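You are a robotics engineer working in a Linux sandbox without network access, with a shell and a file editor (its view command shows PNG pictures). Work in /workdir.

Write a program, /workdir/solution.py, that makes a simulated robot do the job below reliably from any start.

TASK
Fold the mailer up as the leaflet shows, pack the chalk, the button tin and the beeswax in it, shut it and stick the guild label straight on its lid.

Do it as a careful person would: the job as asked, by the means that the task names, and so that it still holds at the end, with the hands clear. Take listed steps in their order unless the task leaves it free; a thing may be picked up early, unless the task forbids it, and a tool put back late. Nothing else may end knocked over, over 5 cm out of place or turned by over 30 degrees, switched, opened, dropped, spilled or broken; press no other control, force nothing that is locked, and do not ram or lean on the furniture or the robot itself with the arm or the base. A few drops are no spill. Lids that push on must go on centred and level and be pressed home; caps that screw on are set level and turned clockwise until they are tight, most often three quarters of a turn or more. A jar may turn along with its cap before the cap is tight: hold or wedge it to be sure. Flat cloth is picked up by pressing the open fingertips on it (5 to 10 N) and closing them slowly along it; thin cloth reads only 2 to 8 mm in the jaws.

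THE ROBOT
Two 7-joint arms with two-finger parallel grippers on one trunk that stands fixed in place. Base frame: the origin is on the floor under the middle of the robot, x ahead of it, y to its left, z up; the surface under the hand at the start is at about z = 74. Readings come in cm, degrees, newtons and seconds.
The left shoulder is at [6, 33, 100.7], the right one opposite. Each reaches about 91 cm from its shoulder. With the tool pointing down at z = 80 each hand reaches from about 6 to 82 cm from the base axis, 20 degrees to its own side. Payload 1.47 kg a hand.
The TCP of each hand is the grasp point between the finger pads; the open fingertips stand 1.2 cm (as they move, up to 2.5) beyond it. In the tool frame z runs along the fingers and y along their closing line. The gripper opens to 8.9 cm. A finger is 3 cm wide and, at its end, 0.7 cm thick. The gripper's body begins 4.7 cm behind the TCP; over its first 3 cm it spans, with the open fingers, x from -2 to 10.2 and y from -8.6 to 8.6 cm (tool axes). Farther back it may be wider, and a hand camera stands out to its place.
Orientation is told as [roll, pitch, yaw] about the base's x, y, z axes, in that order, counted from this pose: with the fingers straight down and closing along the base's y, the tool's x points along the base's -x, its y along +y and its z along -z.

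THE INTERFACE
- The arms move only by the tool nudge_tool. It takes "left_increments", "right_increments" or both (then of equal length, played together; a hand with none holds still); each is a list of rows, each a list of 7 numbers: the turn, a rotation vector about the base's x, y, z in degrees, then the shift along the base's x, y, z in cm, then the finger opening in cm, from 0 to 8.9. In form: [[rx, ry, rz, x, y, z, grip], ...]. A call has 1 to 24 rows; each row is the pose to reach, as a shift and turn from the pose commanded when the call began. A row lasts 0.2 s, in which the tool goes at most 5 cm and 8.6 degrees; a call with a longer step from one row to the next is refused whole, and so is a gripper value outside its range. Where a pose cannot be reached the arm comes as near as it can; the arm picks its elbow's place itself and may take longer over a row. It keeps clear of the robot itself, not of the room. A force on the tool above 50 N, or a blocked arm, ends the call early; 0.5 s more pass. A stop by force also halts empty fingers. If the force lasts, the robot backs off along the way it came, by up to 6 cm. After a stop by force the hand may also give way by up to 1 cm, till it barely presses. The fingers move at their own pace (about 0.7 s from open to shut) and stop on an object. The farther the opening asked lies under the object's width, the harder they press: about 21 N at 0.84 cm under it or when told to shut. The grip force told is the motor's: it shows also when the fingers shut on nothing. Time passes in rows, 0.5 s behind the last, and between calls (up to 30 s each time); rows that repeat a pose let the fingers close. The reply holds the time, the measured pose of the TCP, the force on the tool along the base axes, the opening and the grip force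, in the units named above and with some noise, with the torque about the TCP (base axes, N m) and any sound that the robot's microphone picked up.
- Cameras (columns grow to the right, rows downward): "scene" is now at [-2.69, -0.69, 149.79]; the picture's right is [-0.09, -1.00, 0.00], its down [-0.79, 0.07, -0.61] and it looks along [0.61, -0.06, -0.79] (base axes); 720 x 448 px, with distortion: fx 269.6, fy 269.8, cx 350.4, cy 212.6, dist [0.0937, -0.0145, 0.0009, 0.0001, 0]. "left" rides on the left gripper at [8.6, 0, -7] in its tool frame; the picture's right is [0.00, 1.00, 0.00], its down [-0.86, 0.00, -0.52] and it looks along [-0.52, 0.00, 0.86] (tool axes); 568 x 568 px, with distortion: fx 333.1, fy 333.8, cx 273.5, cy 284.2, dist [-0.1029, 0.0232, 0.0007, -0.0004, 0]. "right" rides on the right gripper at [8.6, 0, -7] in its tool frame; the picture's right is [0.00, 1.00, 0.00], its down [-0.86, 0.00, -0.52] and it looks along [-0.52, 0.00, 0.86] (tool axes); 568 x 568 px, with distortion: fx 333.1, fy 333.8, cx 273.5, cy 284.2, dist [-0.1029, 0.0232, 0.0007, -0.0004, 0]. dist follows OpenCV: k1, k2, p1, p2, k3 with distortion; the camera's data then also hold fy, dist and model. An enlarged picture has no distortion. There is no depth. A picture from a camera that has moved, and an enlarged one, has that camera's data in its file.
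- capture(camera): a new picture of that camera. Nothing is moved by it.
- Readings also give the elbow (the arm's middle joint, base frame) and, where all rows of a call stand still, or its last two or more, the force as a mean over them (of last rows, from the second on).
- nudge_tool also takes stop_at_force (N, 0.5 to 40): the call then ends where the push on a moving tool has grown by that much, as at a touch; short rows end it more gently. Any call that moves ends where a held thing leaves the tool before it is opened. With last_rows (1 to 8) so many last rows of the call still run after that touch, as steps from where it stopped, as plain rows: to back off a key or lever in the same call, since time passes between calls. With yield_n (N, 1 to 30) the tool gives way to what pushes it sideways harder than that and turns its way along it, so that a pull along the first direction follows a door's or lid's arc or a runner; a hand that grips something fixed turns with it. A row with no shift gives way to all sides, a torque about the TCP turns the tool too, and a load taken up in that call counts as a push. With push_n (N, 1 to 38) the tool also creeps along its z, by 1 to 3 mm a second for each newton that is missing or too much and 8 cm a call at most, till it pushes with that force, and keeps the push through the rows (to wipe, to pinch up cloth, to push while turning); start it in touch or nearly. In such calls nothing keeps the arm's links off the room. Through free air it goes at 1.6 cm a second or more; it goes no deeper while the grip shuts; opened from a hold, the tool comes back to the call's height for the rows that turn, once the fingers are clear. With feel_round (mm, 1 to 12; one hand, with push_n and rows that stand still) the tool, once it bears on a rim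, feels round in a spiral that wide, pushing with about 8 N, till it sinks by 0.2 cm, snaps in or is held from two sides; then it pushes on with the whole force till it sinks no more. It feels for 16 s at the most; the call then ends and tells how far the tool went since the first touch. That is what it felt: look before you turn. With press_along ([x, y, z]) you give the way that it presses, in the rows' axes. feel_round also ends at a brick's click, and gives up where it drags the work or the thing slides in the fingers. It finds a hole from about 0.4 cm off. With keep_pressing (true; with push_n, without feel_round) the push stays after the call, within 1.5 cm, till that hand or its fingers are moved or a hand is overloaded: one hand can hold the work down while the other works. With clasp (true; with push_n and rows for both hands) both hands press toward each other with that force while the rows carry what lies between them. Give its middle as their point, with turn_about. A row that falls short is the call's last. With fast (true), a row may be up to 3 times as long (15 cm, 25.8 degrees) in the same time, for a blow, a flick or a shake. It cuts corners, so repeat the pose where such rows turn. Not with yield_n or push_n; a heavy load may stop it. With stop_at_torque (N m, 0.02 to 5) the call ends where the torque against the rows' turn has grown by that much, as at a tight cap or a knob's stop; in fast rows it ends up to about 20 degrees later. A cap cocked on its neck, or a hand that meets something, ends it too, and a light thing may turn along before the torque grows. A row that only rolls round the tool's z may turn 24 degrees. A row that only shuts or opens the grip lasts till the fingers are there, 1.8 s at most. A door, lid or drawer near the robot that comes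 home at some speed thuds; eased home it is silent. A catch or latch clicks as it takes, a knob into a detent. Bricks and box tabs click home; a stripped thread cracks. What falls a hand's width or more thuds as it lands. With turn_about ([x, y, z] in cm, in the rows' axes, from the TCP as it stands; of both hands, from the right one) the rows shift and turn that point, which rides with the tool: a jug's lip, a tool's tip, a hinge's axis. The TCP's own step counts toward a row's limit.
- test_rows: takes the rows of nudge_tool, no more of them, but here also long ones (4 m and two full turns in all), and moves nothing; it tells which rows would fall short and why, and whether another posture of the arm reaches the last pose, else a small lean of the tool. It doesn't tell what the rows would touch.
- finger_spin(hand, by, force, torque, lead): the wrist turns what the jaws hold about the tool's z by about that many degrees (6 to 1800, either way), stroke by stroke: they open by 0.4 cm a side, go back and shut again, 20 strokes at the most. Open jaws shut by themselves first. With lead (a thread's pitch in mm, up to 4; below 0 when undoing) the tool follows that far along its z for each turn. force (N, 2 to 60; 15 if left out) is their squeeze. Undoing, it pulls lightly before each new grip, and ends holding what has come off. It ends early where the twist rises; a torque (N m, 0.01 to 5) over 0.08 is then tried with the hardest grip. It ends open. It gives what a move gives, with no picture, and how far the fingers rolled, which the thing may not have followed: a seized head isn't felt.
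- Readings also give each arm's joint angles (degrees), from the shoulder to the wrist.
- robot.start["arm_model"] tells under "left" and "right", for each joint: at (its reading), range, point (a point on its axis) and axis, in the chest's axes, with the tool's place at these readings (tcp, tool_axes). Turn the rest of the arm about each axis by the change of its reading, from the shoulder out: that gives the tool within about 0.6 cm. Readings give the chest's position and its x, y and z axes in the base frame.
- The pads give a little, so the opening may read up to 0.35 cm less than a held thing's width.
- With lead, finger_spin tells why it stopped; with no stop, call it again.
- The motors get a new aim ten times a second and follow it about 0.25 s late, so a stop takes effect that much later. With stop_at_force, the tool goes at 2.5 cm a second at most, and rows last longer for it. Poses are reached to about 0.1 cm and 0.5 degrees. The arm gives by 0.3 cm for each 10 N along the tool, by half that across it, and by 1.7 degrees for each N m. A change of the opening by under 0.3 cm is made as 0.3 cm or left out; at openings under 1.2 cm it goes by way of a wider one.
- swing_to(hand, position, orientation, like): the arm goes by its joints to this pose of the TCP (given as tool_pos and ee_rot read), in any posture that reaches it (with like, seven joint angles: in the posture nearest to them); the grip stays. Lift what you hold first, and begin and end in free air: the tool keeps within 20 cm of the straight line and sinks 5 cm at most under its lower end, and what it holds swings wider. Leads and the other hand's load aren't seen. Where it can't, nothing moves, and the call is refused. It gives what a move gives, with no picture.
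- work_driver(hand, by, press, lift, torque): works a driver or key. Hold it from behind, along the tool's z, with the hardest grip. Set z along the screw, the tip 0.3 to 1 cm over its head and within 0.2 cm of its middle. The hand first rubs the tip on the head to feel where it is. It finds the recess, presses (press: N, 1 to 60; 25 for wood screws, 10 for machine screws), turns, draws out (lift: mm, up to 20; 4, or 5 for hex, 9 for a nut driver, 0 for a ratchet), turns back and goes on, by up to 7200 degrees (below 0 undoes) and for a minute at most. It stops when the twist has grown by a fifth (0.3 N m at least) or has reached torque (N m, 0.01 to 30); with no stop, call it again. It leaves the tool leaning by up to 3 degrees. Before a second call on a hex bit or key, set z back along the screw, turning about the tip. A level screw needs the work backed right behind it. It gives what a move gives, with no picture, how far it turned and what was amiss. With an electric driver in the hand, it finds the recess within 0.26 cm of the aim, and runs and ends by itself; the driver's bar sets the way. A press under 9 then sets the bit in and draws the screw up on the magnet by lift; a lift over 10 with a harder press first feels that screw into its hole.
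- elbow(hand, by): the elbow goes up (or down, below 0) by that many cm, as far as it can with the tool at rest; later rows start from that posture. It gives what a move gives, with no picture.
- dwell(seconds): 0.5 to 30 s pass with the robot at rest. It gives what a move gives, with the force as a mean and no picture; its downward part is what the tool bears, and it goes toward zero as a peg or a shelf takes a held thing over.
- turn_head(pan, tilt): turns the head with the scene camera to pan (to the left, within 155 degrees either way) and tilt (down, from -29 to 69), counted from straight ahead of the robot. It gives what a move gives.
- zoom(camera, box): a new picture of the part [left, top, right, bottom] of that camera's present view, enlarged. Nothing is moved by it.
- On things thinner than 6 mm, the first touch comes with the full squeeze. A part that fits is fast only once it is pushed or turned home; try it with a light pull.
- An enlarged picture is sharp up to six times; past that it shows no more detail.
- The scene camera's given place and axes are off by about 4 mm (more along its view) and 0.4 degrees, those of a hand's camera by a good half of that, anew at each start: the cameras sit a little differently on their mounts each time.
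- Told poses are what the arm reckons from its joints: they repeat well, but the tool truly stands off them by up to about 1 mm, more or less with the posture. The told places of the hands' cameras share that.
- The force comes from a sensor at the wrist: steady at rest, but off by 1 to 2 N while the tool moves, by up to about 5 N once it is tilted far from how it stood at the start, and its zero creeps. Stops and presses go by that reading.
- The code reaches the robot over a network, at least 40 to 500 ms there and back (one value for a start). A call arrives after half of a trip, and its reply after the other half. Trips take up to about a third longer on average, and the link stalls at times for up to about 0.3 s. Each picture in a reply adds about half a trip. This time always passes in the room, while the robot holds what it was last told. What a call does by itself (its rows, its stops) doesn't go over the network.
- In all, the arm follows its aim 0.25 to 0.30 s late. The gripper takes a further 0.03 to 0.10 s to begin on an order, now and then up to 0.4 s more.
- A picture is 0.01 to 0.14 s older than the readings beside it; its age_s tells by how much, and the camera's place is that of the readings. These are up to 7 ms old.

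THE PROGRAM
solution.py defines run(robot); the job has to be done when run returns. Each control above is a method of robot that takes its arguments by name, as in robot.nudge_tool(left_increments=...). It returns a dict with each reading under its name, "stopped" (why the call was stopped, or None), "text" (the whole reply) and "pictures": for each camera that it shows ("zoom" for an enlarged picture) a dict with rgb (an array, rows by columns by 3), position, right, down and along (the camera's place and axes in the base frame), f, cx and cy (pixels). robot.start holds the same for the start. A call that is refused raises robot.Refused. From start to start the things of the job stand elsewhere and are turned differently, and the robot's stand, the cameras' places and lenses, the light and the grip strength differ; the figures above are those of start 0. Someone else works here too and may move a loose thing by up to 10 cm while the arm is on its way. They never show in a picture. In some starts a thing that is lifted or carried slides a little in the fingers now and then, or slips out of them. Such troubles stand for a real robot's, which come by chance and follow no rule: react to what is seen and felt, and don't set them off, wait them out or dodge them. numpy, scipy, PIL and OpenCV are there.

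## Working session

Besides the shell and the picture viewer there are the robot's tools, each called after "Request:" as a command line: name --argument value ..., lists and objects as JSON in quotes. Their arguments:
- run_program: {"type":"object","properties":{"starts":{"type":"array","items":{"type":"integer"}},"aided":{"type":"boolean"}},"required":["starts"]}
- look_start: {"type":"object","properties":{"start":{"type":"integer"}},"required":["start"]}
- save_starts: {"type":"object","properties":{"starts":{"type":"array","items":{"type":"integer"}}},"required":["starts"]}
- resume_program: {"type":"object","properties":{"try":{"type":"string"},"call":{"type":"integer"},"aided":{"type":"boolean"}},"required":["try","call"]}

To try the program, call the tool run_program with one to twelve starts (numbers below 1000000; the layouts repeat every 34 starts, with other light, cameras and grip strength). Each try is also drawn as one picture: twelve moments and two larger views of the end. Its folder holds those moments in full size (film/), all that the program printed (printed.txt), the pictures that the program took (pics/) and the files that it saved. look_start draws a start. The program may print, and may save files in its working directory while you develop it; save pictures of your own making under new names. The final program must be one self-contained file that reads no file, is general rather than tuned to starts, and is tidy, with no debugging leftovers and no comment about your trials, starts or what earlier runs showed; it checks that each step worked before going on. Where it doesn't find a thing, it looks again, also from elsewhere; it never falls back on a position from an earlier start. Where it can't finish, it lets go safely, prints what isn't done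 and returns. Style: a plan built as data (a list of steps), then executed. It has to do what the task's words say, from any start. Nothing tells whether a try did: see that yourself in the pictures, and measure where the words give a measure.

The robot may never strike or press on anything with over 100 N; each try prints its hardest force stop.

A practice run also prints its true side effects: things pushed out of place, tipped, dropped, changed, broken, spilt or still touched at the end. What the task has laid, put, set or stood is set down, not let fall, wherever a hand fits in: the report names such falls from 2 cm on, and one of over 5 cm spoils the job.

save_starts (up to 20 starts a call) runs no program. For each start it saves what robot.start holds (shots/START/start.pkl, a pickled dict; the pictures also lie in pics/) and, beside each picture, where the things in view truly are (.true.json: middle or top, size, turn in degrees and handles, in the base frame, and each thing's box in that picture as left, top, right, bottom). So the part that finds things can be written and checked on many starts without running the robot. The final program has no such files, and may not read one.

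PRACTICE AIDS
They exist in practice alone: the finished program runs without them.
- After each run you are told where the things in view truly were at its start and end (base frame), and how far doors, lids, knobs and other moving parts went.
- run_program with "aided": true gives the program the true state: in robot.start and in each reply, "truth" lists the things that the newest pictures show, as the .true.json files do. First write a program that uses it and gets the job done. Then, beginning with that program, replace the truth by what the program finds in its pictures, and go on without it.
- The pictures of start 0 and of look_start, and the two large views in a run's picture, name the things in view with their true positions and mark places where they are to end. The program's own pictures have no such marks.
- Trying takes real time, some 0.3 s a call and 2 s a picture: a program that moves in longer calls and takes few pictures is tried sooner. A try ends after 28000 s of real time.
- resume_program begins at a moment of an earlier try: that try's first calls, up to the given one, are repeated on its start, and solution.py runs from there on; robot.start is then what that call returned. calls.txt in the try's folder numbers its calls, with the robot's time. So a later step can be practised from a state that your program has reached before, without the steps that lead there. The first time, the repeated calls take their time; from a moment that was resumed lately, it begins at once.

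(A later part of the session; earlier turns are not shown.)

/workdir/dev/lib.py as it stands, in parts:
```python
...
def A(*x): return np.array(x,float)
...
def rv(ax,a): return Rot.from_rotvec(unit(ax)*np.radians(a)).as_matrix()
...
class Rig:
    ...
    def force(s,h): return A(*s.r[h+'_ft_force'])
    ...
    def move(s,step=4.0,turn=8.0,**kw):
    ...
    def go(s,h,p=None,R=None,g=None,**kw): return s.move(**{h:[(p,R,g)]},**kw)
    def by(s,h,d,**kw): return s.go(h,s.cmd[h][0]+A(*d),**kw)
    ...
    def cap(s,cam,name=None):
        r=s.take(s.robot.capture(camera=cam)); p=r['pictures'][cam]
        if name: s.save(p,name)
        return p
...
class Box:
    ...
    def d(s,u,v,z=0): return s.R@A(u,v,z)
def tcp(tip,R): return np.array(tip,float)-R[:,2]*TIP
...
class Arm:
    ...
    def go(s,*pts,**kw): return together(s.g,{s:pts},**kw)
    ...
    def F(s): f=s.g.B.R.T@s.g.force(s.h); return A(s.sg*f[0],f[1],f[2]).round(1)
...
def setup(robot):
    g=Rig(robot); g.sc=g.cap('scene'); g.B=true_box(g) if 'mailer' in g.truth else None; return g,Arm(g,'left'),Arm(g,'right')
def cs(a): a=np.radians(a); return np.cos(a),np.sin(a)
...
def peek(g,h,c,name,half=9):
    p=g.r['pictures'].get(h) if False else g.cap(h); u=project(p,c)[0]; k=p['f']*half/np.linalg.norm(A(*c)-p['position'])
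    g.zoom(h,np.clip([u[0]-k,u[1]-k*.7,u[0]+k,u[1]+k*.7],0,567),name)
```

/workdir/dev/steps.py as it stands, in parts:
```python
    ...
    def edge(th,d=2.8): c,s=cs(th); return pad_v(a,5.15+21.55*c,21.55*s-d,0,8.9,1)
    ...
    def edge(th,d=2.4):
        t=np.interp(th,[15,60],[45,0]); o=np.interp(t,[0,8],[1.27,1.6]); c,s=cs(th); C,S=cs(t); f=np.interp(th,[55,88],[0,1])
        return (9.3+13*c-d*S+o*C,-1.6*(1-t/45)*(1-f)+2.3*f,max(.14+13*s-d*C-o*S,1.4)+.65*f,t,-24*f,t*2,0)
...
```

View /tmp/s.png

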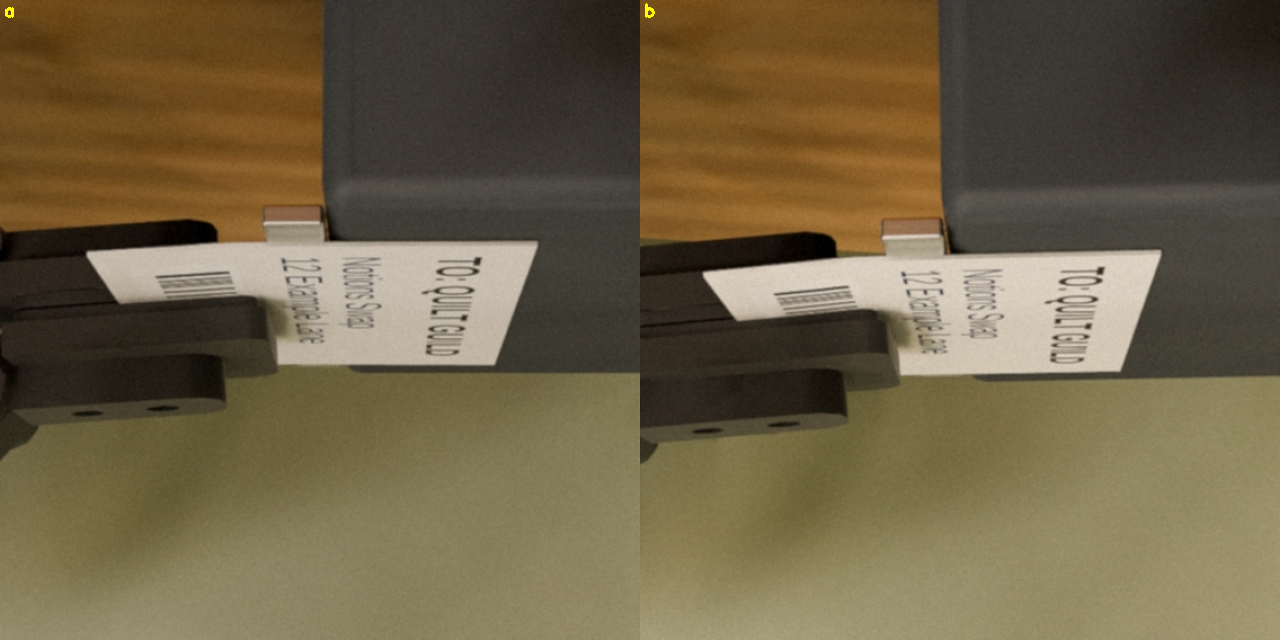

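```bash
cd /workdir; cat > dev/e21.py <<'E'
def run(robot):
    g,L,R=setup(robot); c=A(55.4,-39.6,81.6); F=Box(c,-74); g.B=Box((46.1,1.6),-89.4); g.carry=True
    def lab(tag): t=g.truth.get('guild label',{}); f=g.truth.get('label feeder',{}); print(tag,(F.R.T@g.force('right')).round(1),(F.R.T@g.r['right_wrist_torque']).round(2),g.r['right_width'],t.get('centre'),t.get('foot_top_z'),t.get('tilt'),t.get('yaw'),f.get('centre'),f.get('tilt'))
    def at(p,r=-.28,G=0,v=0,z=0): return edge(F,v-1-r*cs(p)[0],z+7.58+r*cs(p)[1],p,G)
    g.move(right=[at(30,1.2,3,z=-.4),at(4,.6,3),at(4,G=1)]); lab('level')
    g.move(right=[at(4,G=0,z=.03)]*3); lab('shut'); print(g.truth['guild label'])
    p,Q,_=at(4); tip=p+Q[:,2]*2.45
    for i,a in enumerate((3,6,9,12,16,20,0)):
        T=rv(F.d(0,1,0),a)@Q; g.go('right',tcp(tip,T),T,turn=2); lab(f'{a}'); peek(g,'left',c,f'a{i}',6)
    g.by('right',(0,0,1),step=.3); lab('up'); peek(g,'left',c,'a7',6); print(g.truth['guild label'])
    if np.linalg.norm(g.force('right'))<4: g.by('right',F.d(0,-3,3),step=1); lab('away'); peek(g,'left',c+F.d(0,-3,4),'a8',6); g.cap('right','b')
E
dev/mk dev/steps.py dev/e21.py
```

```text
ok
```

Request:
resume_program --try "044_start36" --call 193 --aided true

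```text
start 36: the program ran to its end; ended at 387 s after 31 calls; force stops 0; side effects: swap label is still touched; picture: runs/055_start36/film.png
truly, at the start (base frame, cm): mailer middle [52.9, 1.6, 74.1], turned -90.0 degrees; chalk middle [74.9, 25.7, 74.8], turned -118.0 degrees; mailer inside top [53.3, 1.6, 74.3], turned -90.0 degrees; button tin middle [59.6, 41.2, 74.8], turned 105.0 degrees; beeswax middle [65.1, 22.5, 74.8], turned -157.0 degrees; guild label middle [55.4, -39.6, 81.6], turned -74.0 degrees; mailer right front ear middle [44.7, -9.6, 74.1], turned to -0.0 degrees (shut 90.0, open 0.0); mailer right outer wall middle [52.8, -10.8, 74.1], turned to -0.0 degrees (shut 90.0, open 0.0); mailer right wall top middle [52.7, -14.2, 74.1], turned to -0.0 degrees (shut 90.0, open 0.0); mailer right inner wall middle [52.7, -17.5, 74.1], turned to -0.0 degrees (shut 90.0, open 0.0); mailer front wall middle [44.7, 1.6, 74.1], turned to 0.0 degrees (shut 90.0, open 0.0); mailer right back ear middle [60.8, -9.7, 74.1], turned to 0.0 degrees (shut 90.0, open 0.0); mailer left inner wall middle [53.0, 20.7, 74.1], turned to -0.0 degrees (shut 90.0, open 0.0); mailer left wall top middle [53.0, 17.4, 74.1], turned to -0.0 degrees (shut 90.0, open 0.0); mailer left front ear middle [44.9, 12.9, 74.1], turned to -0.0 degrees (shut 90.0, open 0.0); mailer back wall middle [61.1, 1.5, 74.1], turned to -0.0 degrees (shut 90.0, open 0.0)
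truly, at the end (base frame, cm): beeswax middle [65.1, 22.5, 74.8], turned -157.0 degrees; guild label middle [52.6, -40.5, 85.7], turned -75.0 degrees; label feeder middle [60.5, -38.1, 77.7], turned -74.0 degrees; mailer right wall top middle [46.2, -7.4, 80.3], turned to 90.0 degrees (shut 90.0, open 0.0); mailer right outer wall middle [46.2, -7.7, 77.2], turned to 89.5 degrees (shut 90.0, open 0.0); mailer right inner wall middle [46.2, -7.0, 77.3], turned to 89.3 degrees (shut 90.0, open 0.0); mailer lid middle [46.1, 1.6, 80.1], turned to 90.8 degrees (shut 90.0, open 0.0); mailer front wall middle [40.9, 1.6, 77.2], turned to 89.2 degrees (shut 90.0, open 0.0); mailer left wall top middle [46.0, 10.7, 80.2], turned to 92.9 degrees (shut 90.0, open 0.0); mailer left inner wall middle [46.0, 10.3, 77.2], turned to 86.4 degrees (shut 90.0, open 0.0); mailer left outer wall middle [46.0, 11.0, 77.2], turned to 89.6 degrees (shut 90.0, open 0.0)
truly, parts that move: mailer right front ear turns from 90 (shut) to 0 (open) degrees: -0 at the start, -0 to -0 on the way, -0 at the end; mailer right outer wall turns from 90 (shut) to 0 (open) degrees: -0 at the start, -0 to 89.5 on the way, 89.5 at the end; mailer right wall top turns from 90 (shut) to 0 (open) degrees: -0 at the start, -0 to 90 on the way, 90 at the end; mailer right inner wall turns from 90 (shut) to 0 (open) degrees: -0 at the start, -0 to 89.3 on the way, 89.3 at the end; mailer front wall turns from 90 (shut) to 0 (open) degrees: 0 at the start, 0 to 89.2 on the way, 89.2 at the end; mailer right back ear turns from 90 (shut) to 0 (open) degrees: 0 at the start, 0 to 0 on the way, 0 at the end; mailer left inner wall turns from 90 (shut) to 0 (open) degrees: -0 at the start, -0 to 86.4 on the way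, 86.4 at the end; mailer left wall top turns from 90 (shut) to 0 (open) degrees: -0 at the start, -0 to 92.9 on the way, 92.9 at the end
level [-0.9  1.8  0.2] [ 0.02 -0.12 -0.13] 0.96 [55.4, -39.6, 81.6] [81.5, 81.6] 0 -74.0 [60.5, -38.1, 77.7] 0
shut [-2. -1.  0.] [0.01 0.08 0.12] 0.04 [55.4, -39.6, 81.6] [81.5, 81.7] 0 -74.0 [60.5, -38.1, 77.7] 0
{'name': 'guild label', 'centre': [55.4, -39.6, 81.6], 'size': [8.5, 6.0, 0.0], 'yaw': -74.0, 'tilt': 0, 'foot_top_z': [81.5, 81.7]}
3 [-3.8 -1.3 -0.2] [ 0.04 -0.8   0.13] 0.12 [55.4, -39.6, 81.7] [81.5, 81.9] 0 -74.0 [60.5, -38.1, 77.7] 0
6 [-3.5 -1.2  0.1] [ 0.01 -0.9  -0.15] 0.28 [55.4, -39.6, 81.8] [81.4, 82.2] 0 -74.0 [60.5, -38.1, 77.7] 0
9 [-3.2 -0.9  0. ] [ 0.01 -0.9  -0.18] 0.44 [55.4, -39.6, 82.0] [81.4, 82.5] 0 -74.0 [60.5, -38.1, 77.7] 0
12 [-3.9 -0.8  0.1] [-0.   -0.96 -0.3 ] 0.56 [55.5, -39.6, 82.0] [81.3, 82.8] 0 -74.0 [60.5, -38.1, 77.7] 0
16 [-4.2 -1.5  0.2] [ 0.02 -0.98 -0.15] 0.76 [55.5, -39.6, 82.1] [81.1, 83.1] 0 -74.0 [60.5, -38.1, 77.7] 0
20 [-3.4 -1.3  0.6] [-0.07 -0.98  0.06] 0.96 [55.6, -39.6, 82.3] [81.1, 83.5] 0 -74.0 [60.5, -38.1, 77.7] 0
0 [-0.7  1.8  0. ] [ 0.03 -0.11 -0.1 ] 0.04 [55.4, -39.7, 81.7] [81.0, 82.4] 10 -75.0 [60.5, -38.1, 77.7] 0
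up [-0.6  2.   0.1] [ 0.04 -0.13 -0.09] 0.04 [55.4, -39.6, 82.8] [82.1, 83.5] 10 -75.0 [60.5, -38.1, 77.7] 0
{'name': 'guild label', 'centre': [55.4, -39.6, 82.8], 'size': [8.5, 6.0, 0.0], 'yaw': -75.0, 'tilt': 10, 'foot_top_z': [82.1, 83.5]}
away [-0.6  2.2  0.3] [-0.   -0.12 -0.1 ] 0.04 [52.6, -40.5, 85.7] [85.1, 86.3] 9 -75.0 [60.5, -38.1, 77.7] 0
```

```bash
cd /workdir; dev/sheet 055 3 520 'a?' b
```

```text
/workdir/runs/055_start36 10
```

View /tmp/s.png

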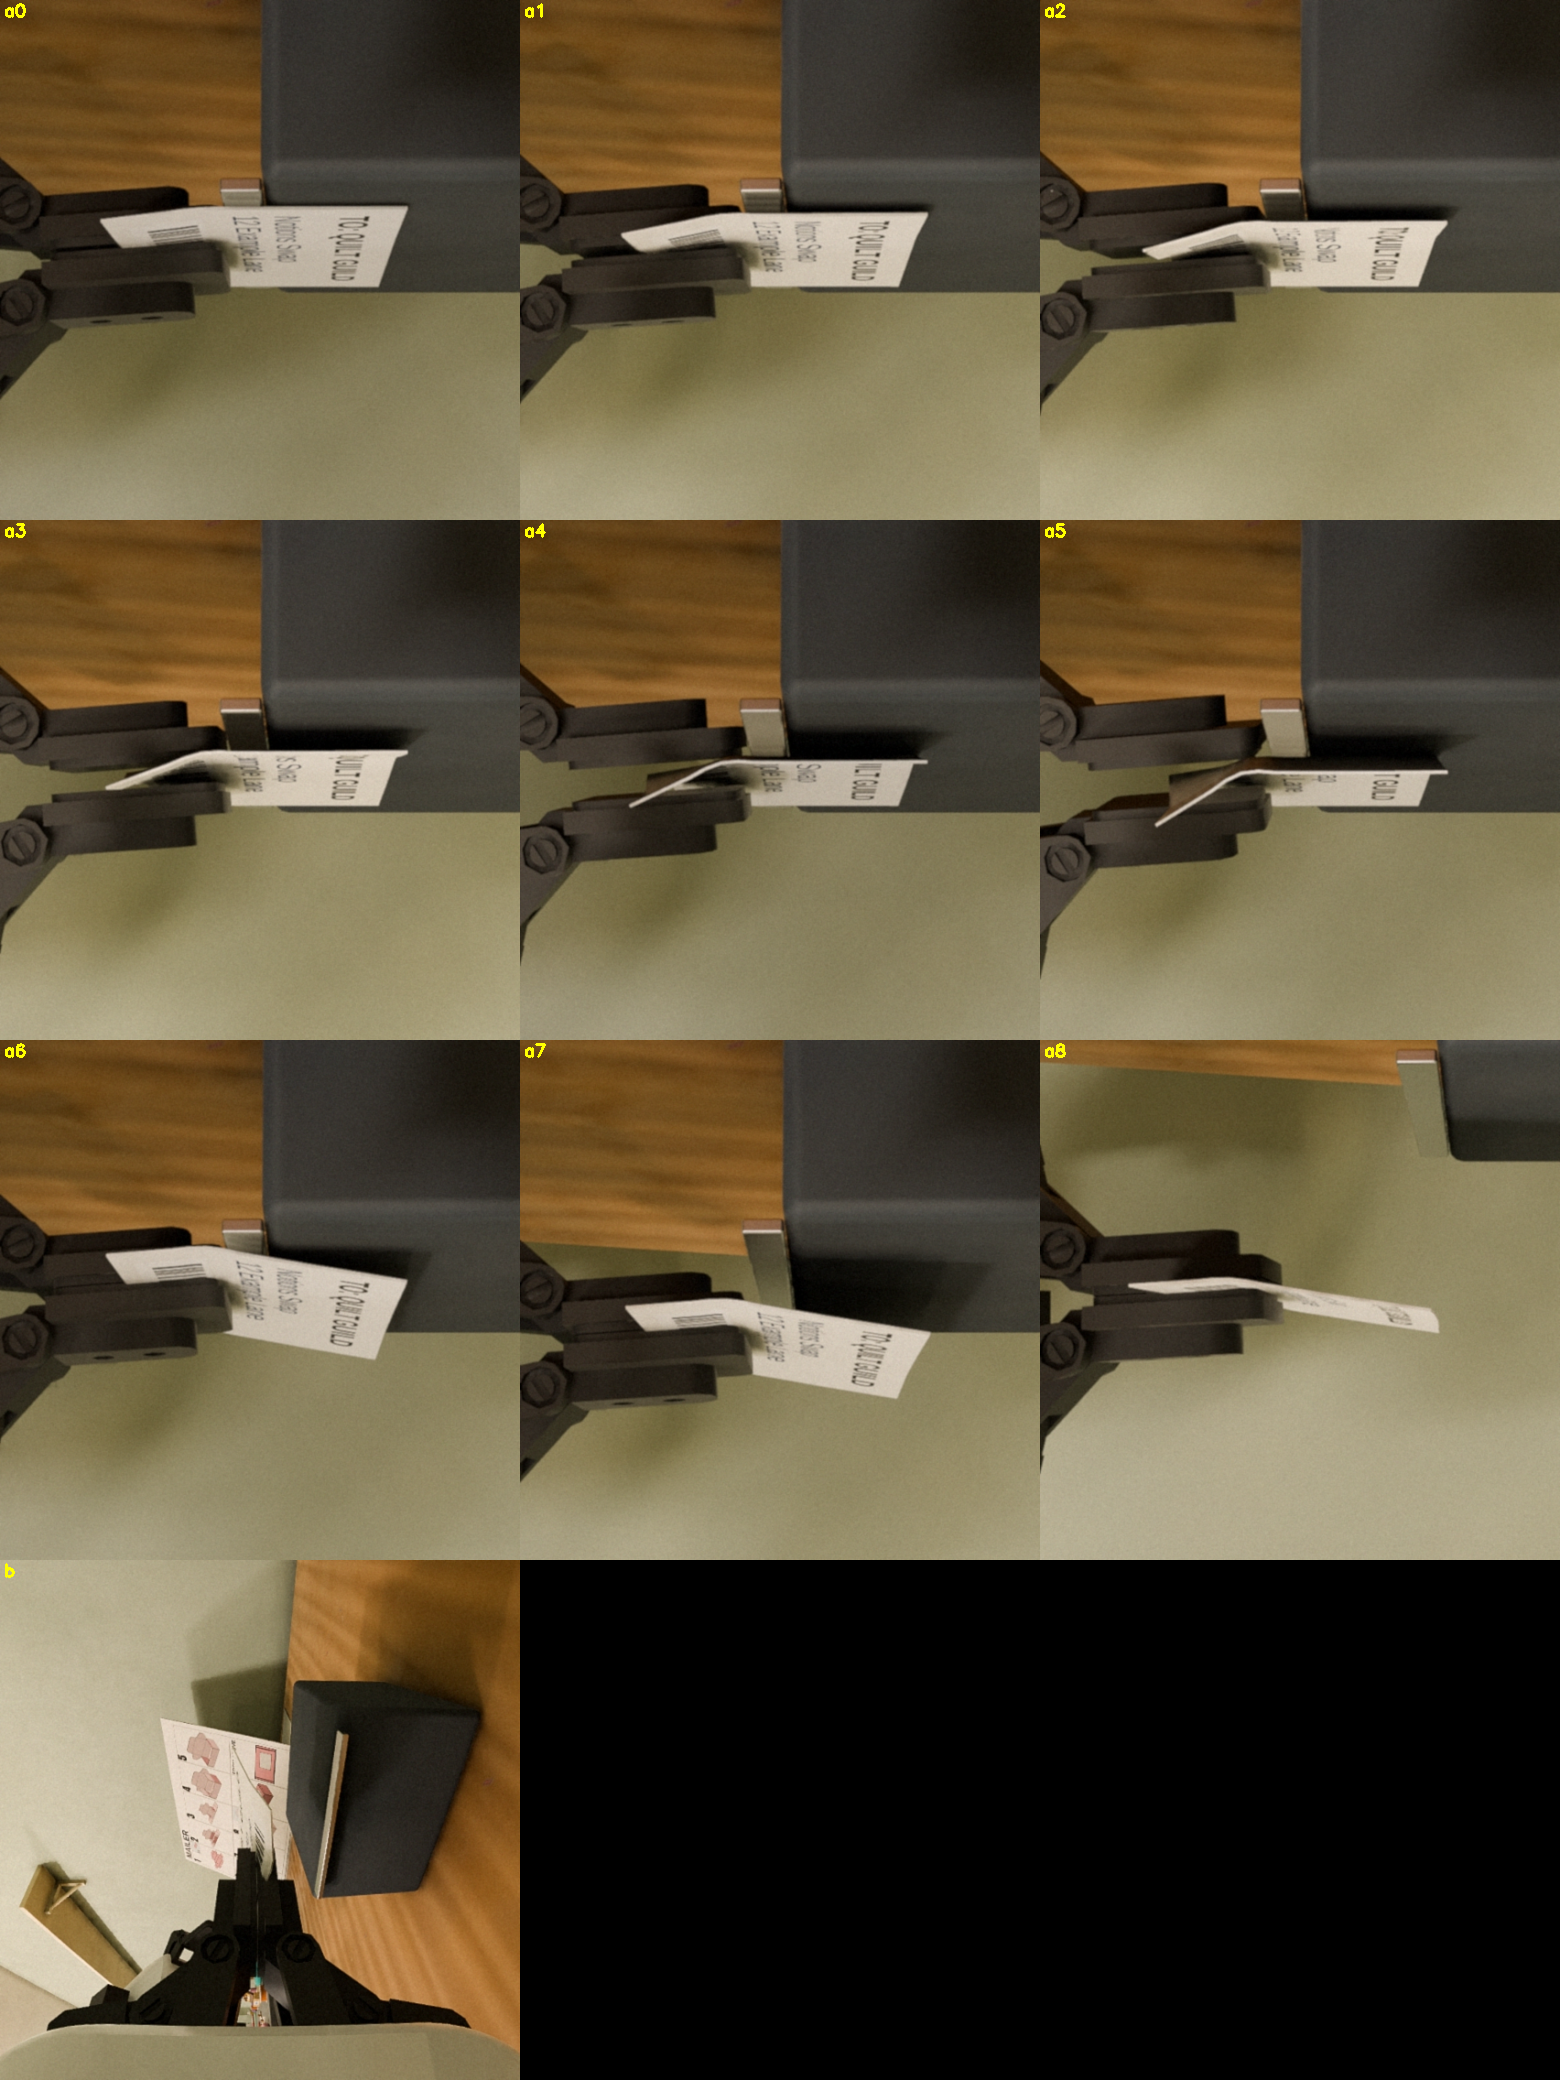

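```bash
cd /workdir; cat > dev/e21.py <<'E'
def run(robot):
    g,L,R=setup(robot); c=A(55.4,-39.6,81.6); F=Box(c,-74); g.B=Box((46.1,1.6),-89.4); g.carry=True
    def lab(tag): t=g.truth.get('guild label',{}); f=g.truth.get('label feeder',{}); print(tag,(F.R.T@g.force('right')).round(1),(F.R.T@g.r['right_wrist_torque']).round(2),g.r['right_width'],t.get('centre'),t.get('foot_top_z'),t.get('tilt'),t.get('yaw'),f.get('centre'))
    def at(p,r=-.28,G=0,v=0,z=0): return edge(F,v-1-r*cs(p)[0],z+7.58+r*cs(p)[1],p,G)
    g.move(right=[at(30,1.2,3,z=-.4),at(4,.6,3),at(4,G=1)])
    g.move(right=[at(4,G=0,z=.03)]*3); lab('shut')
    p,Q,_=at(4); tip=p+Q[:,2]*2.45
    def to(d=(0,0,0),ax=(0,0,1),a=0): T=rv(F.d(*ax),a)@Q; g.go('right',tcp(tip+F.d(*d),T),T,turn=2,step=.3); lab(f'{d} {ax} {a}')
    def free():
        to((0,-.1,.45)); f=np.linalg.norm(g.force('right'))<4
        if f: g.by('right',F.d(0,-3,3),step=1); lab('away'); peek(g,'left',c+F.d(0,-3,4),'a8',6)
        else: to()
        return f
    for z in (-.3,-.6,-.9): to((0,0,z))
    if free(): return
    for u in (.3,.6,-.3,-.6): to((u,0,0))
    if free(): return
    for a in (4,8,-4,-8): to(a=a)
    if free(): return
    for a in (4,8,4,0): to(ax=(0,1,0),a=a)
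    if free(): return
    for a in (12,20,17,14,11,8,5,2,0): to(ax=(0,1,0),a=a)
    free()
E
dev/mk dev/steps.py dev/e21.py
```

```text
ok
```

Request:
resume_program --try "044_start36" --call 193 --aided true

```text
start 36: the program ran to its end; ended at 398 s after 28 calls; force stops 0; side effects: swap label is still touched; picture: runs/056_start36/film.png
truly, at the start (base frame, cm): mailer middle [52.9, 1.6, 74.1], turned -90.0 degrees; chalk middle [74.9, 25.7, 74.8], turned -118.0 degrees; mailer inside top [53.3, 1.6, 74.3], turned -90.0 degrees; button tin middle [59.6, 41.2, 74.8], turned 105.0 degrees; beeswax middle [65.1, 22.5, 74.8], turned -157.0 degrees; guild label middle [55.4, -39.6, 81.6], turned -74.0 degrees; mailer right front ear middle [44.7, -9.6, 74.1], turned to -0.0 degrees (shut 90.0, open 0.0); mailer right outer wall middle [52.8, -10.8, 74.1], turned to -0.0 degrees (shut 90.0, open 0.0); mailer right wall top middle [52.7, -14.2, 74.1], turned to -0.0 degrees (shut 90.0, open 0.0); mailer right inner wall middle [52.7, -17.5, 74.1], turned to -0.0 degrees (shut 90.0, open 0.0); mailer front wall middle [44.7, 1.6, 74.1], turned to 0.0 degrees (shut 90.0, open 0.0); mailer right back ear middle [60.8, -9.7, 74.1], turned to 0.0 degrees (shut 90.0, open 0.0); mailer left inner wall middle [53.0, 20.7, 74.1], turned to -0.0 degrees (shut 90.0, open 0.0); mailer left wall top middle [53.0, 17.4, 74.1], turned to -0.0 degrees (shut 90.0, open 0.0); mailer left front ear middle [44.9, 12.9, 74.1], turned to -0.0 degrees (shut 90.0, open 0.0); mailer back wall middle [61.1, 1.5, 74.1], turned to -0.0 degrees (shut 90.0, open 0.0)
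truly, at the end (base frame, cm): beeswax middle [65.1, 22.5, 74.8], turned -157.0 degrees; guild label middle [52.4, -40.4, 85.0], turned -75.0 degrees; label feeder middle [60.4, -38.2, 77.7], turned -74.0 degrees; mailer right wall top middle [46.2, -7.4, 80.3], turned to 90.0 degrees (shut 90.0, open 0.0); mailer right outer wall middle [46.2, -7.7, 77.2], turned to 89.5 degrees (shut 90.0, open 0.0); mailer right inner wall middle [46.2, -7.0, 77.3], turned to 89.3 degrees (shut 90.0, open 0.0); mailer lid middle [46.1, 1.6, 80.1], turned to 90.8 degrees (shut 90.0, open 0.0); mailer front wall middle [40.9, 1.6, 77.2], turned to 89.2 degrees (shut 90.0, open 0.0); mailer left wall top middle [46.0, 10.7, 80.2], turned to 92.9 degrees (shut 90.0, open 0.0); mailer left inner wall middle [46.0, 10.3, 77.2], turned to 86.4 degrees (shut 90.0, open 0.0); mailer left outer wall middle [46.0, 11.0, 77.2], turned to 89.6 degrees (shut 90.0, open 0.0)
truly, parts that move: mailer right front ear turns from 90 (shut) to 0 (open) degrees: -0 at the start, -0 to -0 on the way, -0 at the end; mailer right outer wall turns from 90 (shut) to 0 (open) degrees: -0 at the start, -0 to 89.5 on the way, 89.5 at the end; mailer right wall top turns from 90 (shut) to 0 (open) degrees: -0 at the start, -0 to 90 on the way, 90 at the end; mailer right inner wall turns from 90 (shut) to 0 (open) degrees: -0 at the start, -0 to 89.3 on the way, 89.3 at the end; mailer front wall turns from 90 (shut) to 0 (open) degrees: 0 at the start, 0 to 89.2 on the way, 89.2 at the end; mailer right back ear turns from 90 (shut) to 0 (open) degrees: 0 at the start, 0 to 0 on the way, 0 at the end; mailer left inner wall turns from 90 (shut) to 0 (open) degrees: -0 at the start, -0 to 86.4 on the way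, 86.4 at the end; mailer left wall top turns from 90 (shut) to 0 (open) degrees: -0 at the start, -0 to 92.9 on the way, 92.9 at the end
45) (0, 0, 1) 0 [-0.9  6.7 -7.9] [-0.14 -0.05 -0.3 ] 0.04 [55.4, -39.6, 81.6] [81.5, 81.8] 0 -74.0 [60.5, -38.1, 77.7]
(0, 0, 0) (0, 0, 1) 0 [-1.2  2.2  0.2] [-0.   -0.19 -0.45] 0.04 [55.4, -39.6, 81.6] [81.5, 81.7] 0 -74.0 [60.5, -38.1, 77.7]
(0.3, 0, 0) (0, 0, 1) 0 [-4.9  0.6  0. ] [ 0.04  0.04 -0.05] 0.04 [55.4, -39.6, 81.6] [81.5, 81.7] 0 -74.0 [60.5, -38.1, 77.7]
(0.6, 0, 0) (0, 0, 1) 0 [-9.1 -0.7 -0.2] [ 0.04 -0.39 -0.16] 0.04 [55.4, -39.6, 81.6] [81.5, 81.7] 0 -74.0 [60.5, -38.2, 77.7]
(-0.3, 0, 0) (0, 0, 1) 0 [ 4.6  2.6 -0.1] [ 0.06 -0.06  0.1 ] 0.04 [55.4, -39.6, 81.6] [81.5, 81.7] 0 -74.0 [60.5, -38.2, 77.7]
(-0.6, 0, 0) (0, 0, 1) 0 [8.4 3.3 0.9] [ 0.05  0.01 -0.04] 0.04 [55.4, -39.6, 81.6] [81.5, 81.7] 0 -74.0 [60.5, -38.1, 77.7]
(0, -0.1, 0.45) (0, 0, 1) 0 [ -1.9   3.9 -11.1] [-0.17 -0.21 -0.36] 0.04 [55.4, -39.6, 81.7] [81.6, 81.8] 0 -74.0 [60.5, -38.1, 77.8]
(0, 0, 0) (0, 0, 1) 0 [-1.  -1.   0.1] [-0.07 -0.33 -0.19] 0.04 [55.4, -39.6, 81.6] [81.5, 81.7] 0 -74.0 [60.5, -38.1, 77.7]
(0, 0, 0) (0, 0, 1) 4 [-1.4 -1.8  0.3] [-0.09 -0.13 -0.39] 0.04 [55.4, -39.6, 81.6] [81.5, 81.7] 0 -74.0 [60.5, -38.1, 77.7]
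(0, 0, 0) (0, 0, 1) 8 [-1.5 -2.6  0.4] [-0.07 -0.02 -0.24] 0.04 [55.4, -39.6, 81.6] [81.5, 81.7] 0 -74.0 [60.5, -38.2, 77.7]
(0, 0, 0) (0, 0, 1) -4 [ 1.7  0.8 -0.1] [ 0.03 -0.14 -0.05] 0.04 [55.4, -39.6, 81.6] [81.5, 81.7] 0 -74.0 [60.5, -38.2, 77.7]
(0, 0, 0) (0, 0, 1) -8 [ 0.5 -0.7 -0.4] [ 0.07 -0.16  0.02] 0.04 [55.4, -39.6, 81.6] [81.5, 81.7] 0 -74.0 [60.5, -38.1, 77.7]
(0, -0.1, 0.45) (0, 0, 1) 0 [ 0.7  5.3 -9.1] [-0.18 -0.18 -0.2 ] 0.04 [55.3, -39.7, 81.7] [81.5, 81.8] 0 -74.0 [60.4, -38.2, 77.7]
(0, 0, 0) (0, 0, 1) 0 [1.1 0.8 0. ] [-0.   -0.15 -0.56] 0.04 [55.3, -39.7, 81.6] [81.5, 81.8] 0 -74.0 [60.4, -38.2, 77.7]
(0, 0, 0) (0, 1, 0) 4 [1.9 0.6 0.1] [-0.   -0.87 -0.42] 0.2 [55.3, -39.7, 81.7] [81.5, 81.9] 0 -74.0 [60.4, -38.2, 77.7]
(0, 0, 0) (0, 1, 0) 8 [ 2.4 -0.3  0. ] [ 0.02 -0.95 -0.44] 0.44 [55.4, -39.7, 81.9] [81.2, 82.5] 0 -74.0 [60.4, -38.2, 77.7]
(0, 0, 0) (0, 1, 0) 4 [ 2.6 -2.  -0.1] [ 0.07 -0.84 -0.18] 0.24 [55.4, -39.7, 81.9] [81.5, 82.3] 0 -74.0 [60.4, -38.2, 77.7]
(0, 0, 0) (0, 1, 0) 0 [-1.   2.   0.5] [ 0.02 -0.12 -0.12] 0.04 [55.4, -39.5, 81.7] [81.5, 81.9] 1 -73.0 [60.4, -38.2, 77.7]
(0, -0.1, 0.45) (0, 0, 1) 0 [-0.8  1.8 -0.1] [ 0.07 -0.12 -0.13] 0.04 [55.4, -39.7, 82.0] [81.8, 82.2] 3 -74.0 [60.4, -38.2, 77.7]
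away [-0.7  1.8 -0.1] [ 0.06 -0.12 -0.11] 0.04 [52.4, -40.4, 85.0] [84.7, 85.2] 3 -75.0 [60.4, -38.2, 77.7]
```

```bash
cd /workdir; head -8 runs/056*/printed.txt | cut -c1-170; for r in 044 045; do echo == $r; dev/pr $r 200 | tail -22; sed -n '/^def run/,$p' runs/${r}*/solution.py; done
```

```text
shut [-0.7  1.6  0.1] [ 0.02 -0.23  0.01] 0.04 [55.4, -39.6, 81.6] [81.5, 81.7] 0 -74.0 [60.5, -38.1, 77.7]
(0, 0, -0.3) (0, 0, 1) 0 [-1.8  0.7  6.5] [ 0.21 -0.04 -0.38] 0.04 [55.4, -39.6, 81.6] [81.5, 81.7] 0 -74.0 [60.5, -38.1, 77.7]
(0, 0, -0.6) (0, 0, 1) 0 [-1.1 -1.2 12. ] [0.31 0.07 0.11] 0.04 [55.4, -39.6, 81.6] [81.5, 81.7] 0 -74.0 [60.5, -38.1, 77.7]
(0, 0, -0.9) (0, 0, 1) 0 [-2.1 -2.  18.9] [ 0.45  0.15 -0.35] 0.04 [55.4, -39.6, 81.6] [81.5, 81.7] 0 -74.0 [60.5, -38.1, 77.7]
(0, -0.1, 0.45) (0, 0, 1) 0 [-0.9  6.7 -7.9] [-0.14 -0.05 -0.3 ] 0.04 [55.4, -39.6, 81.6] [81.5, 81.8] 0 -74.0 [60.5, -38.1, 77.7]
(0, 0, 0) (0, 0, 1) 0 [-1.2  2.2  0.2] [-0.   -0.19 -0.45] 0.04 [55.4, -39.6, 81.6] [81.5, 81.7] 0 -74.0 [60.5, -38.1, 77.7]
(0.3, 0, 0) (0, 0, 1) 0 [-4.9  0.6  0. ] [ 0.04  0.04 -0.05] 0.04 [55.4, -39.6, 81.6] [81.5, 81.7] 0 -74.0 [60.5, -38.1, 77.7]
(0.6, 0, 0) (0, 0, 1) 0 [-9.1 -0.7 -0.2] [ 0.04 -0.39 -0.16] 0.04 [55.4, -39.6, 81.6] [81.5, 81.7] 0 -74.0 [60.5, -38.2, 77.7]
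== 044
   fly right [  9.  -6.  13. 124.   2.  62. -69.] [ -4.   5. -45. 158. -76. -57. 111.]
   fly left [  45.  -58.  -13.  162.  -40.   52. -125.] [51. 38. -1. 90. 73. 23. 90.]
at [1.1 1.4 0.2] 2.96 0.0 {'name': 'guild label', 'centre': [55.4, -39.6, 81.6], 'size': [8.5, 6.0, 0.0], 'yaw': -74.0, 'tilt': 0, 'foot_top_z': [81.5, 81.6]}
shut [1.1 3.  5.7] 0.04 23.4 {'name': 'guild label', 'centre': [55.5, -39.6, 82.0], 'size': [8.5, 6.0, 0.0], 'yaw': -74.0, 'tilt': 0, 'foot_top_z': [81.5, 82.5]}
1 [  4.9   0.6 -11.1] 0.04 23.9 {'name': 'guild label', 'centre': [55.5, -39.5, 82.1], 'size': [8.5, 6.0, 0.0], 'yaw': -74.0, 'tilt': 0, 'foot_top_z': [81.5, 82.6]}
2.4 [  7.3   2.1 -14.5] 0.04 23.8 {'name': 'guild label', 'centre': [55.9, -39.4, 83.1], 'size': [8.5, 6.0, 0.0], 'yaw': -74.0, 'tilt': 6, 'foot_top_z': [82.3, 83.8]}
4.4 [  3.9   2.6 -12.8] 0.04 23.6 {'name': 'guild label', 'centre': [55.6, -39.3, 84.9], 'size': [8.5, 6.0, 0.0], 'yaw': -74.0, 'tilt': 18, 'foot_top_z': [83.7, 86.1]}
7.4 [1.4 1.3 0. ] 0.04 24.6 {'name': 'guild label', 'centre': [55.1, -39.7, 88.2], 'size': [8.5, 6.0, 0.0], 'yaw': -74.0, 'tilt': 25, 'foot_top_z': [86.8, 89.6]}
[-4.2, 16.8, -33.1, 152.3, -60.5, -59.9, 108.8]
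def run(robot):
    g,L,R=setup(robot); t=g.truth.get('guild label',dict(centre=[55.4,-39.6,81.6],yaw=-74)); c=A(*t['centre']); F=Box(c,t['yaw'])
    if dry(g): hint(g,fw=90,bw=90,row=90,rwt=90,riw=90,rfe=90,rbe=90,low=90,lwt=90,liw=90,lfe=90,lbe=90,lid=90,tuck=90,llw=90,rlw=90); together(g,{L:[(20,-8,14)],R:[(18,0,20,0,0,90,5)]})
    else: g.B=Box((46.1,1.6),-89.4)
    def lab(tag): print(tag,g.force('right'),g.r['right_width'],g.r['right_grasp_force'],g.truth.get('guild label'))
    g.grip('right',3); fly(g,'right',*edge(F,-8,18,30,3,1)[:2])
    L.go((20,-8,26)); g.grip('left',8.9); fly(g,'left',*aim(F(-26,1,13),F(0,-1,8),F.d(0,1,0)))
    g.move(right=[edge(F,-6,7.6,30,3,1),edge(F,-1.9,7.6,30,3,1)],step=2); peek(g,'left',c,'a0'); lab('at')
    g.move(right=[edge(F,-1.9,7.6,30,G,1) for G in (2,1,0,0,0)]); peek(g,'left',c,'a1'); lab('shut')
    g.move(right=[edge(F,-1.8,8.6,30,0,1)],step=.3); peek(g,'left',c,'a2'); lab('1')
    g.move(right=[edge(F,-1.5,10,30,0,1)],step=.3); peek(g,'left',c,'a3'); lab('2.4')
    g.move(right=[edge(F,-1.5,12,30,0,1)],step=.4); peek(g,'left',c,'a4'); lab('4.4')
    g.move(right=[edge(F,-2,15,30,0,1)],step=.6); peek(g,'left',c+A(0,0,4),'a5'); lab('7.4'); look(g,'a6',c+A(0,0,4),12); g.cap('right','a7')
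    print(g.r['right_joint angles'])
== 045
free [-1.   1.4  0.2] 2.96 [55.4, -39.6, 81.6] -74.0 0 [60.5, -38.1, 77.7]
shut [-1.2  0.4  5.3] 0.04 [55.5, -39.6, 82.0] -74.0 0 [60.5, -38.1, 77.7]
0.15 [-0.5  3.2  5.2] 0.04 [55.5, -39.6, 82.0] -74.0 0 [60.5, -38.1, 77.7]
0.3 [0.7 6.8 3.6] 0.04 [55.5, -39.6, 82.0] -74.0 0 [60.5, -38.1, 77.7]
0.45 [0.1 8.2 3.8] 0.04 [55.5, -39.6, 82.0] -74.0 0 [60.5, -38.1, 77.7]
0.6 [ 1.2 13.6  2.2] 0.04 [55.5, -39.6, 82.0] -74.0 0 [60.5, -38.1, 77.7]
0.8 [ 2.  16.   1.6] 0.04 [55.5, -39.6, 82.0] -74.0 0 [60.5, -38.1, 77.7]
1 [ 1.2 16.8  0.4] 0.04 [55.3, -39.6, 82.0] -74.0 1 [60.4, -38.2, 77.9]
1.3 [ 0.4 16.5  0.3] 0.04 [54.9, -39.7, 81.9] -74.0 4 [60.2, -38.2, 78.1]
1.7 [-1.1 11.   2.6] 0.04 [54.4, -39.8, 82.0] -74.0 0 [59.4, -38.4, 77.7]
2.2 [-0.4 14.4  2.8] 0.04 [54.1, -39.9, 82.0] -74.0 0 [59.1, -38.4, 77.7]
3 [-0.6 15.4  2.5] 0.08 [53.3, -40.1, 82.0] -74.0 1 [58.3, -38.7, 77.8]
4 [-0.6 15.4  2.9] 0.08 [52.4, -40.3, 82.0] -75.0 0 [57.4, -39.0, 77.7]
5 [-2.  10.8  5. ] 0.08 [51.3, -40.7, 82.0] -75.0 0 [56.4, -39.3, 77.7]
up [-0.9  1.4  0.2] 0.04 [48.7, -41.5, 88.3] -75.0 16 [51.0, -40.7, 77.7]
def run(robot):
    g,L,R=setup(robot); c=A(55.4,-39.6,81.6); F=Box(c,-74); g.B=Box((46.1,1.6),-89.4); g.carry=True
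    def lab(tag): t=g.truth.get('guild label',{}); print(tag,(F.R.T@g.force('right')).round(1),g.r['right_width'],t.get('centre'),t.get('yaw'),t.get('tilt'),g.truth.get('label feeder',{}).get('centre'))
    lab('free')
    g.move(right=[edge(F,-1.9,7.8,30,G) for G in (2,1,0,0,0)]); peek(g,'left',c,'a1'); lab('shut')
    for i,d in enumerate((.15,.3,.45,.6,.8,1,1.3,1.7,2.2,3,4,5)):
        g.move(right=[edge(F,-1.9-d,7.8,30,0)],step=.2); lab(f'{d}')
        if i%3==2: peek(g,'left',c,f'b{i:02d}')
    g.move(right=[edge(F,-9,15,30,0)],step=1); lab('up'); look(g,'c',F(0,-6,15),12)
```

```bash
cd /workdir; cat > dev/e21.py <<'E'
def run(robot):
    g,L,R=setup(robot); c=A(55.4,-39.6,81.6); F=Box(c,-74); g.B=Box((46.1,1.6),-89.4); g.carry=True
    def lab(tag): t=g.truth.get('guild label',{}); f=g.truth.get('label feeder',{}); print(tag,(F.R.T@g.force('right')).round(1),(F.R.T@g.r['right_wrist_torque']).round(2),g.r['right_width'],t.get('centre'),t.get('foot_top_z'),t.get('tilt'),t.get('yaw'),f.get('centre'))
    def at(p,r=-.28,G=0,v=0,z=0): return edge(F,v-1-r*cs(p)[0],z+7.58+r*cs(p)[1],p,G)
    def to(d=(0,0,0),a=0,say=True):
        T=rv(Q[:,2],a)@Q; g.go('right',tcp(tip+F.d(*d),T),T,turn=2,step=.3)
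        if say: lab(f'{d} {a}')
    def free():
        to((0,-.3,.3)); f=np.linalg.norm(g.force('right'))<4
        if f: g.by('right',F.d(0,-3,3),step=1); lab('away'); peek(g,'left',c+F.d(0,-3,4),'a8',6)
        else: to(say=False)
        return f
    for pitch,r in ((30,.5),(15,.5),(4,.5),(4,-.28)):
        print('pitch',pitch,r)
        g.move(right=[at(pitch,r+.6,2.5,z=-.3),at(pitch,r,G=1),at(pitch,r),at(pitch,r),at(pitch,r)]); lab('shut')
        p,Q,_=at(pitch,r); tip=p+Q[:,2]*2.45
        if free(): return
        g.move(right=[at(pitch,r,G=.8)]*2+[at(pitch,r)]*3); print('regrip')
        if free(): return
        for a in (8,-8):
            to(a=a); to()
            if free(): return
        g.move(right=[at(pitch,r,G=2.5)]*3)
E
dev/mk dev/steps.py dev/e21.py
```

```text
ok
```

Request:
resume_program --try "044_start36" --call 193 --aided true

```text
start 36: the program ran to its end; ended at 442 s after 58 calls; force stops 0; side effects: swap label is still touched; picture: runs/057_start36/film.png
truly, at the start (base frame, cm): mailer middle [52.9, 1.6, 74.1], turned -90.0 degrees; chalk middle [74.9, 25.7, 74.8], turned -118.0 degrees; mailer inside top [53.3, 1.6, 74.3], turned -90.0 degrees; button tin middle [59.6, 41.2, 74.8], turned 105.0 degrees; beeswax middle [65.1, 22.5, 74.8], turned -157.0 degrees; guild label middle [55.4, -39.6, 81.6], turned -74.0 degrees; mailer right front ear middle [44.7, -9.6, 74.1], turned to -0.0 degrees (shut 90.0, open 0.0); mailer right outer wall middle [52.8, -10.8, 74.1], turned to -0.0 degrees (shut 90.0, open 0.0); mailer right wall top middle [52.7, -14.2, 74.1], turned to -0.0 degrees (shut 90.0, open 0.0); mailer right inner wall middle [52.7, -17.5, 74.1], turned to -0.0 degrees (shut 90.0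, open 0.0); mailer front wall middle [44.7, 1.6, 74.1], turned to 0.0 degrees (shut 90.0, open 0.0); mailer right back ear middle [60.8, -9.7, 74.1], turned to 0.0 degrees (shut 90.0, open 0.0); mailer left inner wall middle [53.0, 20.7, 74.1], turned to -0.0 degrees (shut 90.0, open 0.0); mailer left wall top middle [53.0, 17.4, 74.1], turned to -0.0 degrees (shut 90.0, open 0.0); mailer left front ear middle [44.9, 12.9, 74.1], turned to -0.0 degrees (shut 90.0, open 0.0); mailer back wall middle [61.1, 1.5, 74.1], turned to -0.0 degrees (shut 90.0, open 0.0)
truly, at the end (base frame, cm): beeswax middle [65.1, 22.5, 74.8], turned -157.0 degrees; guild label middle [52.2, -40.5, 84.8], turned -75.0 degrees; label feeder middle [60.5, -38.1, 77.7], turned -74.0 degrees; mailer right wall top middle [46.2, -7.4, 80.3], turned to 90.0 degrees (shut 90.0, open 0.0); mailer right outer wall middle [46.2, -7.7, 77.2], turned to 89.5 degrees (shut 90.0, open 0.0); mailer right inner wall middle [46.2, -7.0, 77.3], turned to 89.3 degrees (shut 90.0, open 0.0); mailer lid middle [46.1, 1.6, 80.1], turned to 90.8 degrees (shut 90.0, open 0.0); mailer front wall middle [40.9, 1.6, 77.2], turned to 89.2 degrees (shut 90.0, open 0.0); mailer left wall top middle [46.0, 10.7, 80.2], turned to 92.9 degrees (shut 90.0, open 0.0); mailer left inner wall middle [46.0, 10.3, 77.2], turned to 86.4 degrees (shut 90.0, open 0.0); mailer left outer wall middle [46.0, 11.0, 77.2], turned to 89.6 degrees (shut 90.0, open 0.0)
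truly, parts that move: mailer right front ear turns from 90 (shut) to 0 (open) degrees: -0 at the start, -0 to -0 on the way, -0 at the end; mailer right outer wall turns from 90 (shut) to 0 (open) degrees: -0 at the start, -0 to 89.5 on the way, 89.5 at the end; mailer right wall top turns from 90 (shut) to 0 (open) degrees: -0 at the start, -0 to 90 on the way, 90 at the end; mailer right inner wall turns from 90 (shut) to 0 (open) degrees: -0 at the start, -0 to 89.3 on the way, 89.3 at the end; mailer front wall turns from 90 (shut) to 0 (open) degrees: 0 at the start, 0 to 89.2 on the way, 89.2 at the end; mailer right back ear turns from 90 (shut) to 0 (open) degrees: 0 at the start, 0 to 0 on the way, 0 at the end; mailer left inner wall turns from 90 (shut) to 0 (open) degrees: -0 at the start, -0 to 86.4 on the way, 86.4 at the end; mailer left wall top turns from 90 (shut) to 0 (open) degrees: -0 at the start, -0 to 92.9 on the way, 92.9 at the end
[60.5, -38.1, 77.7]
(0, 0, 0) 0 [-1.5 -2.1  2. ] [ 0.03 -0.59  0.19] 0.08 [55.4, -39.6, 81.8] [81.5, 82.1] 0 -74.0 [60.5, -38.1, 77.7]
(0, -0.3, 0.3) 0 [-1.2  3.8 -5. ] [-0.16 -0.65 -0.03] 0.08 [55.4, -39.6, 81.8] [81.5, 82.1] 0 -74.0 [60.5, -38.1, 77.7]
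(0, 0, 0) -8 [-0.2 -1.6  2.4] [ 0.03  0.58 -0.32] 0.32 [55.4, -39.6, 81.9] [81.5, 82.2] 0 -74.0 [60.5, -38.1, 77.7]
(0, 0, 0) 0 [-2.1 -3.   1.7] [ 0.    0.36 -0.48] 0.08 [55.4, -39.6, 81.8] [81.5, 82.1] 0 -74.0 [60.5, -38.1, 77.7]
(0, -0.3, 0.3) 0 [ 1.4  2.1 -4.3] [-0.17  0.3  -0.57] 0.08 [55.4, -39.6, 81.8] [81.5, 82.2] 0 -74.0 [60.5, -38.1, 77.7]
pitch 4 0.5
shut [-1.6  1.7  0.1] [-0.   -0.12 -0.37] 0.04 [55.4, -39.6, 81.6] [81.5, 81.7] 0 -74.0 [60.5, -38.1, 77.7]
(0, -0.3, 0.3) 0 [ 0.2 10.9 -7.2] [-0.2  -0.22 -0.4 ] 0.04 [55.4, -39.6, 81.6] [81.5, 81.8] 0 -74.0 [60.5, -38.1, 77.7]
regrip
(0, -0.3, 0.3) 0 [ 0.1 11.1 -6.8] [-0.2  -0.16 -0.05] 0.04 [55.4, -39.6, 81.6] [81.5, 81.8] 0 -74.0 [60.5, -38.1, 77.7]
(0, 0, 0) 8 [-2.1  1.4  0. ] [ 0.02 -0.87 -0.34] 0.4 [55.4, -39.6, 81.7] [81.5, 81.8] 0 -74.0 [60.5, -38.1, 77.7]
(0, 0, 0) 0 [ 0.8  1.6 -0.1] [-0.01 -0.46 -0.04] 0.08 [55.4, -39.6, 81.6] [81.5, 81.8] 0 -74.0 [60.5, -38.1, 77.7]
(0, -0.3, 0.3) 0 [ 2.6  9.5 -5.5] [-0.17 -0.52  0.13] 0.08 [55.4, -39.6, 81.7] [81.5, 81.8] 0 -74.0 [60.5, -38.1, 77.7]
(0, 0, 0) -8 [ 3.1  1.5 -0.1] [ 0.01  0.6  -0.17] 0.32 [55.4, -39.6, 81.7] [81.5, 81.9] 0 -74.0 [60.5, -38.1, 77.7]
(0, 0, 0) 0 [ 2.7  1.2 -0.1] [-0.04 -0.66  0.07] 0.08 [55.4, -39.6, 81.6] [81.5, 81.8] 0 -74.0 [60.5, -38.1, 77.7]
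(0, -0.3, 0.3) 0 [ 2.   7.2 -5.3] [-0.17 -0.7  -0.44] 0.08 [55.4, -39.6, 81.6] [81.5, 81.8] 0 -74.0 [60.5, -38.1, 77.7]
pitch 4 -0.28
shut [-0.3  1.4  0.1] [ 0.05 -0.35 -0.36] 0.04 [55.4, -39.6, 81.6] [81.5, 81.7] 0 -74.0 [60.5, -38.1, 77.7]
(0, -0.3, 0.3) 0 [-0.   7.9 -6.9] [-0.09 -0.34 -0.12] 0.04 [55.4, -39.6, 81.6] [81.5, 81.8] 0 -74.0 [60.5, -38.1, 77.7]
regrip
(0, -0.3, 0.3) 0 [-0.4  7.4 -6.7] [-0.1  -0.37 -0.09] 0.04 [55.4, -39.6, 81.6] [81.5, 81.8] 0 -74.0 [60.5, -38.1, 77.7]
(0, 0, 0) 8 [-3.5 -0.9 -0.2] [ 0.03 -0.91 -0.37] 0.36 [55.4, -39.6, 81.7] [81.4, 82.0] 0 -74.0 [60.5, -38.1, 77.7]
(0, 0, 0) 0 [-0.9  1.8  0.1] [ 0.02 -0.11 -0.15] 0.04 [55.4, -39.6, 81.7] [81.5, 81.9] 2 -74.0 [60.5, -38.1, 77.7]
(0, -0.3, 0.3) 0 [-1.1  2.  -0.4] [ 0.1  -0.13 -0.16] 0.04 [55.1, -39.7, 81.8] [81.6, 82.1] 3 -74.0 [60.5, -38.1, 77.7]
away [-1.   2.  -0.1] [ 0.05 -0.12 -0.13] 0.04 [52.2, -40.5, 84.8] [84.6, 85.1] 3 -75.0 [60.5, -38.1, 77.7]
```

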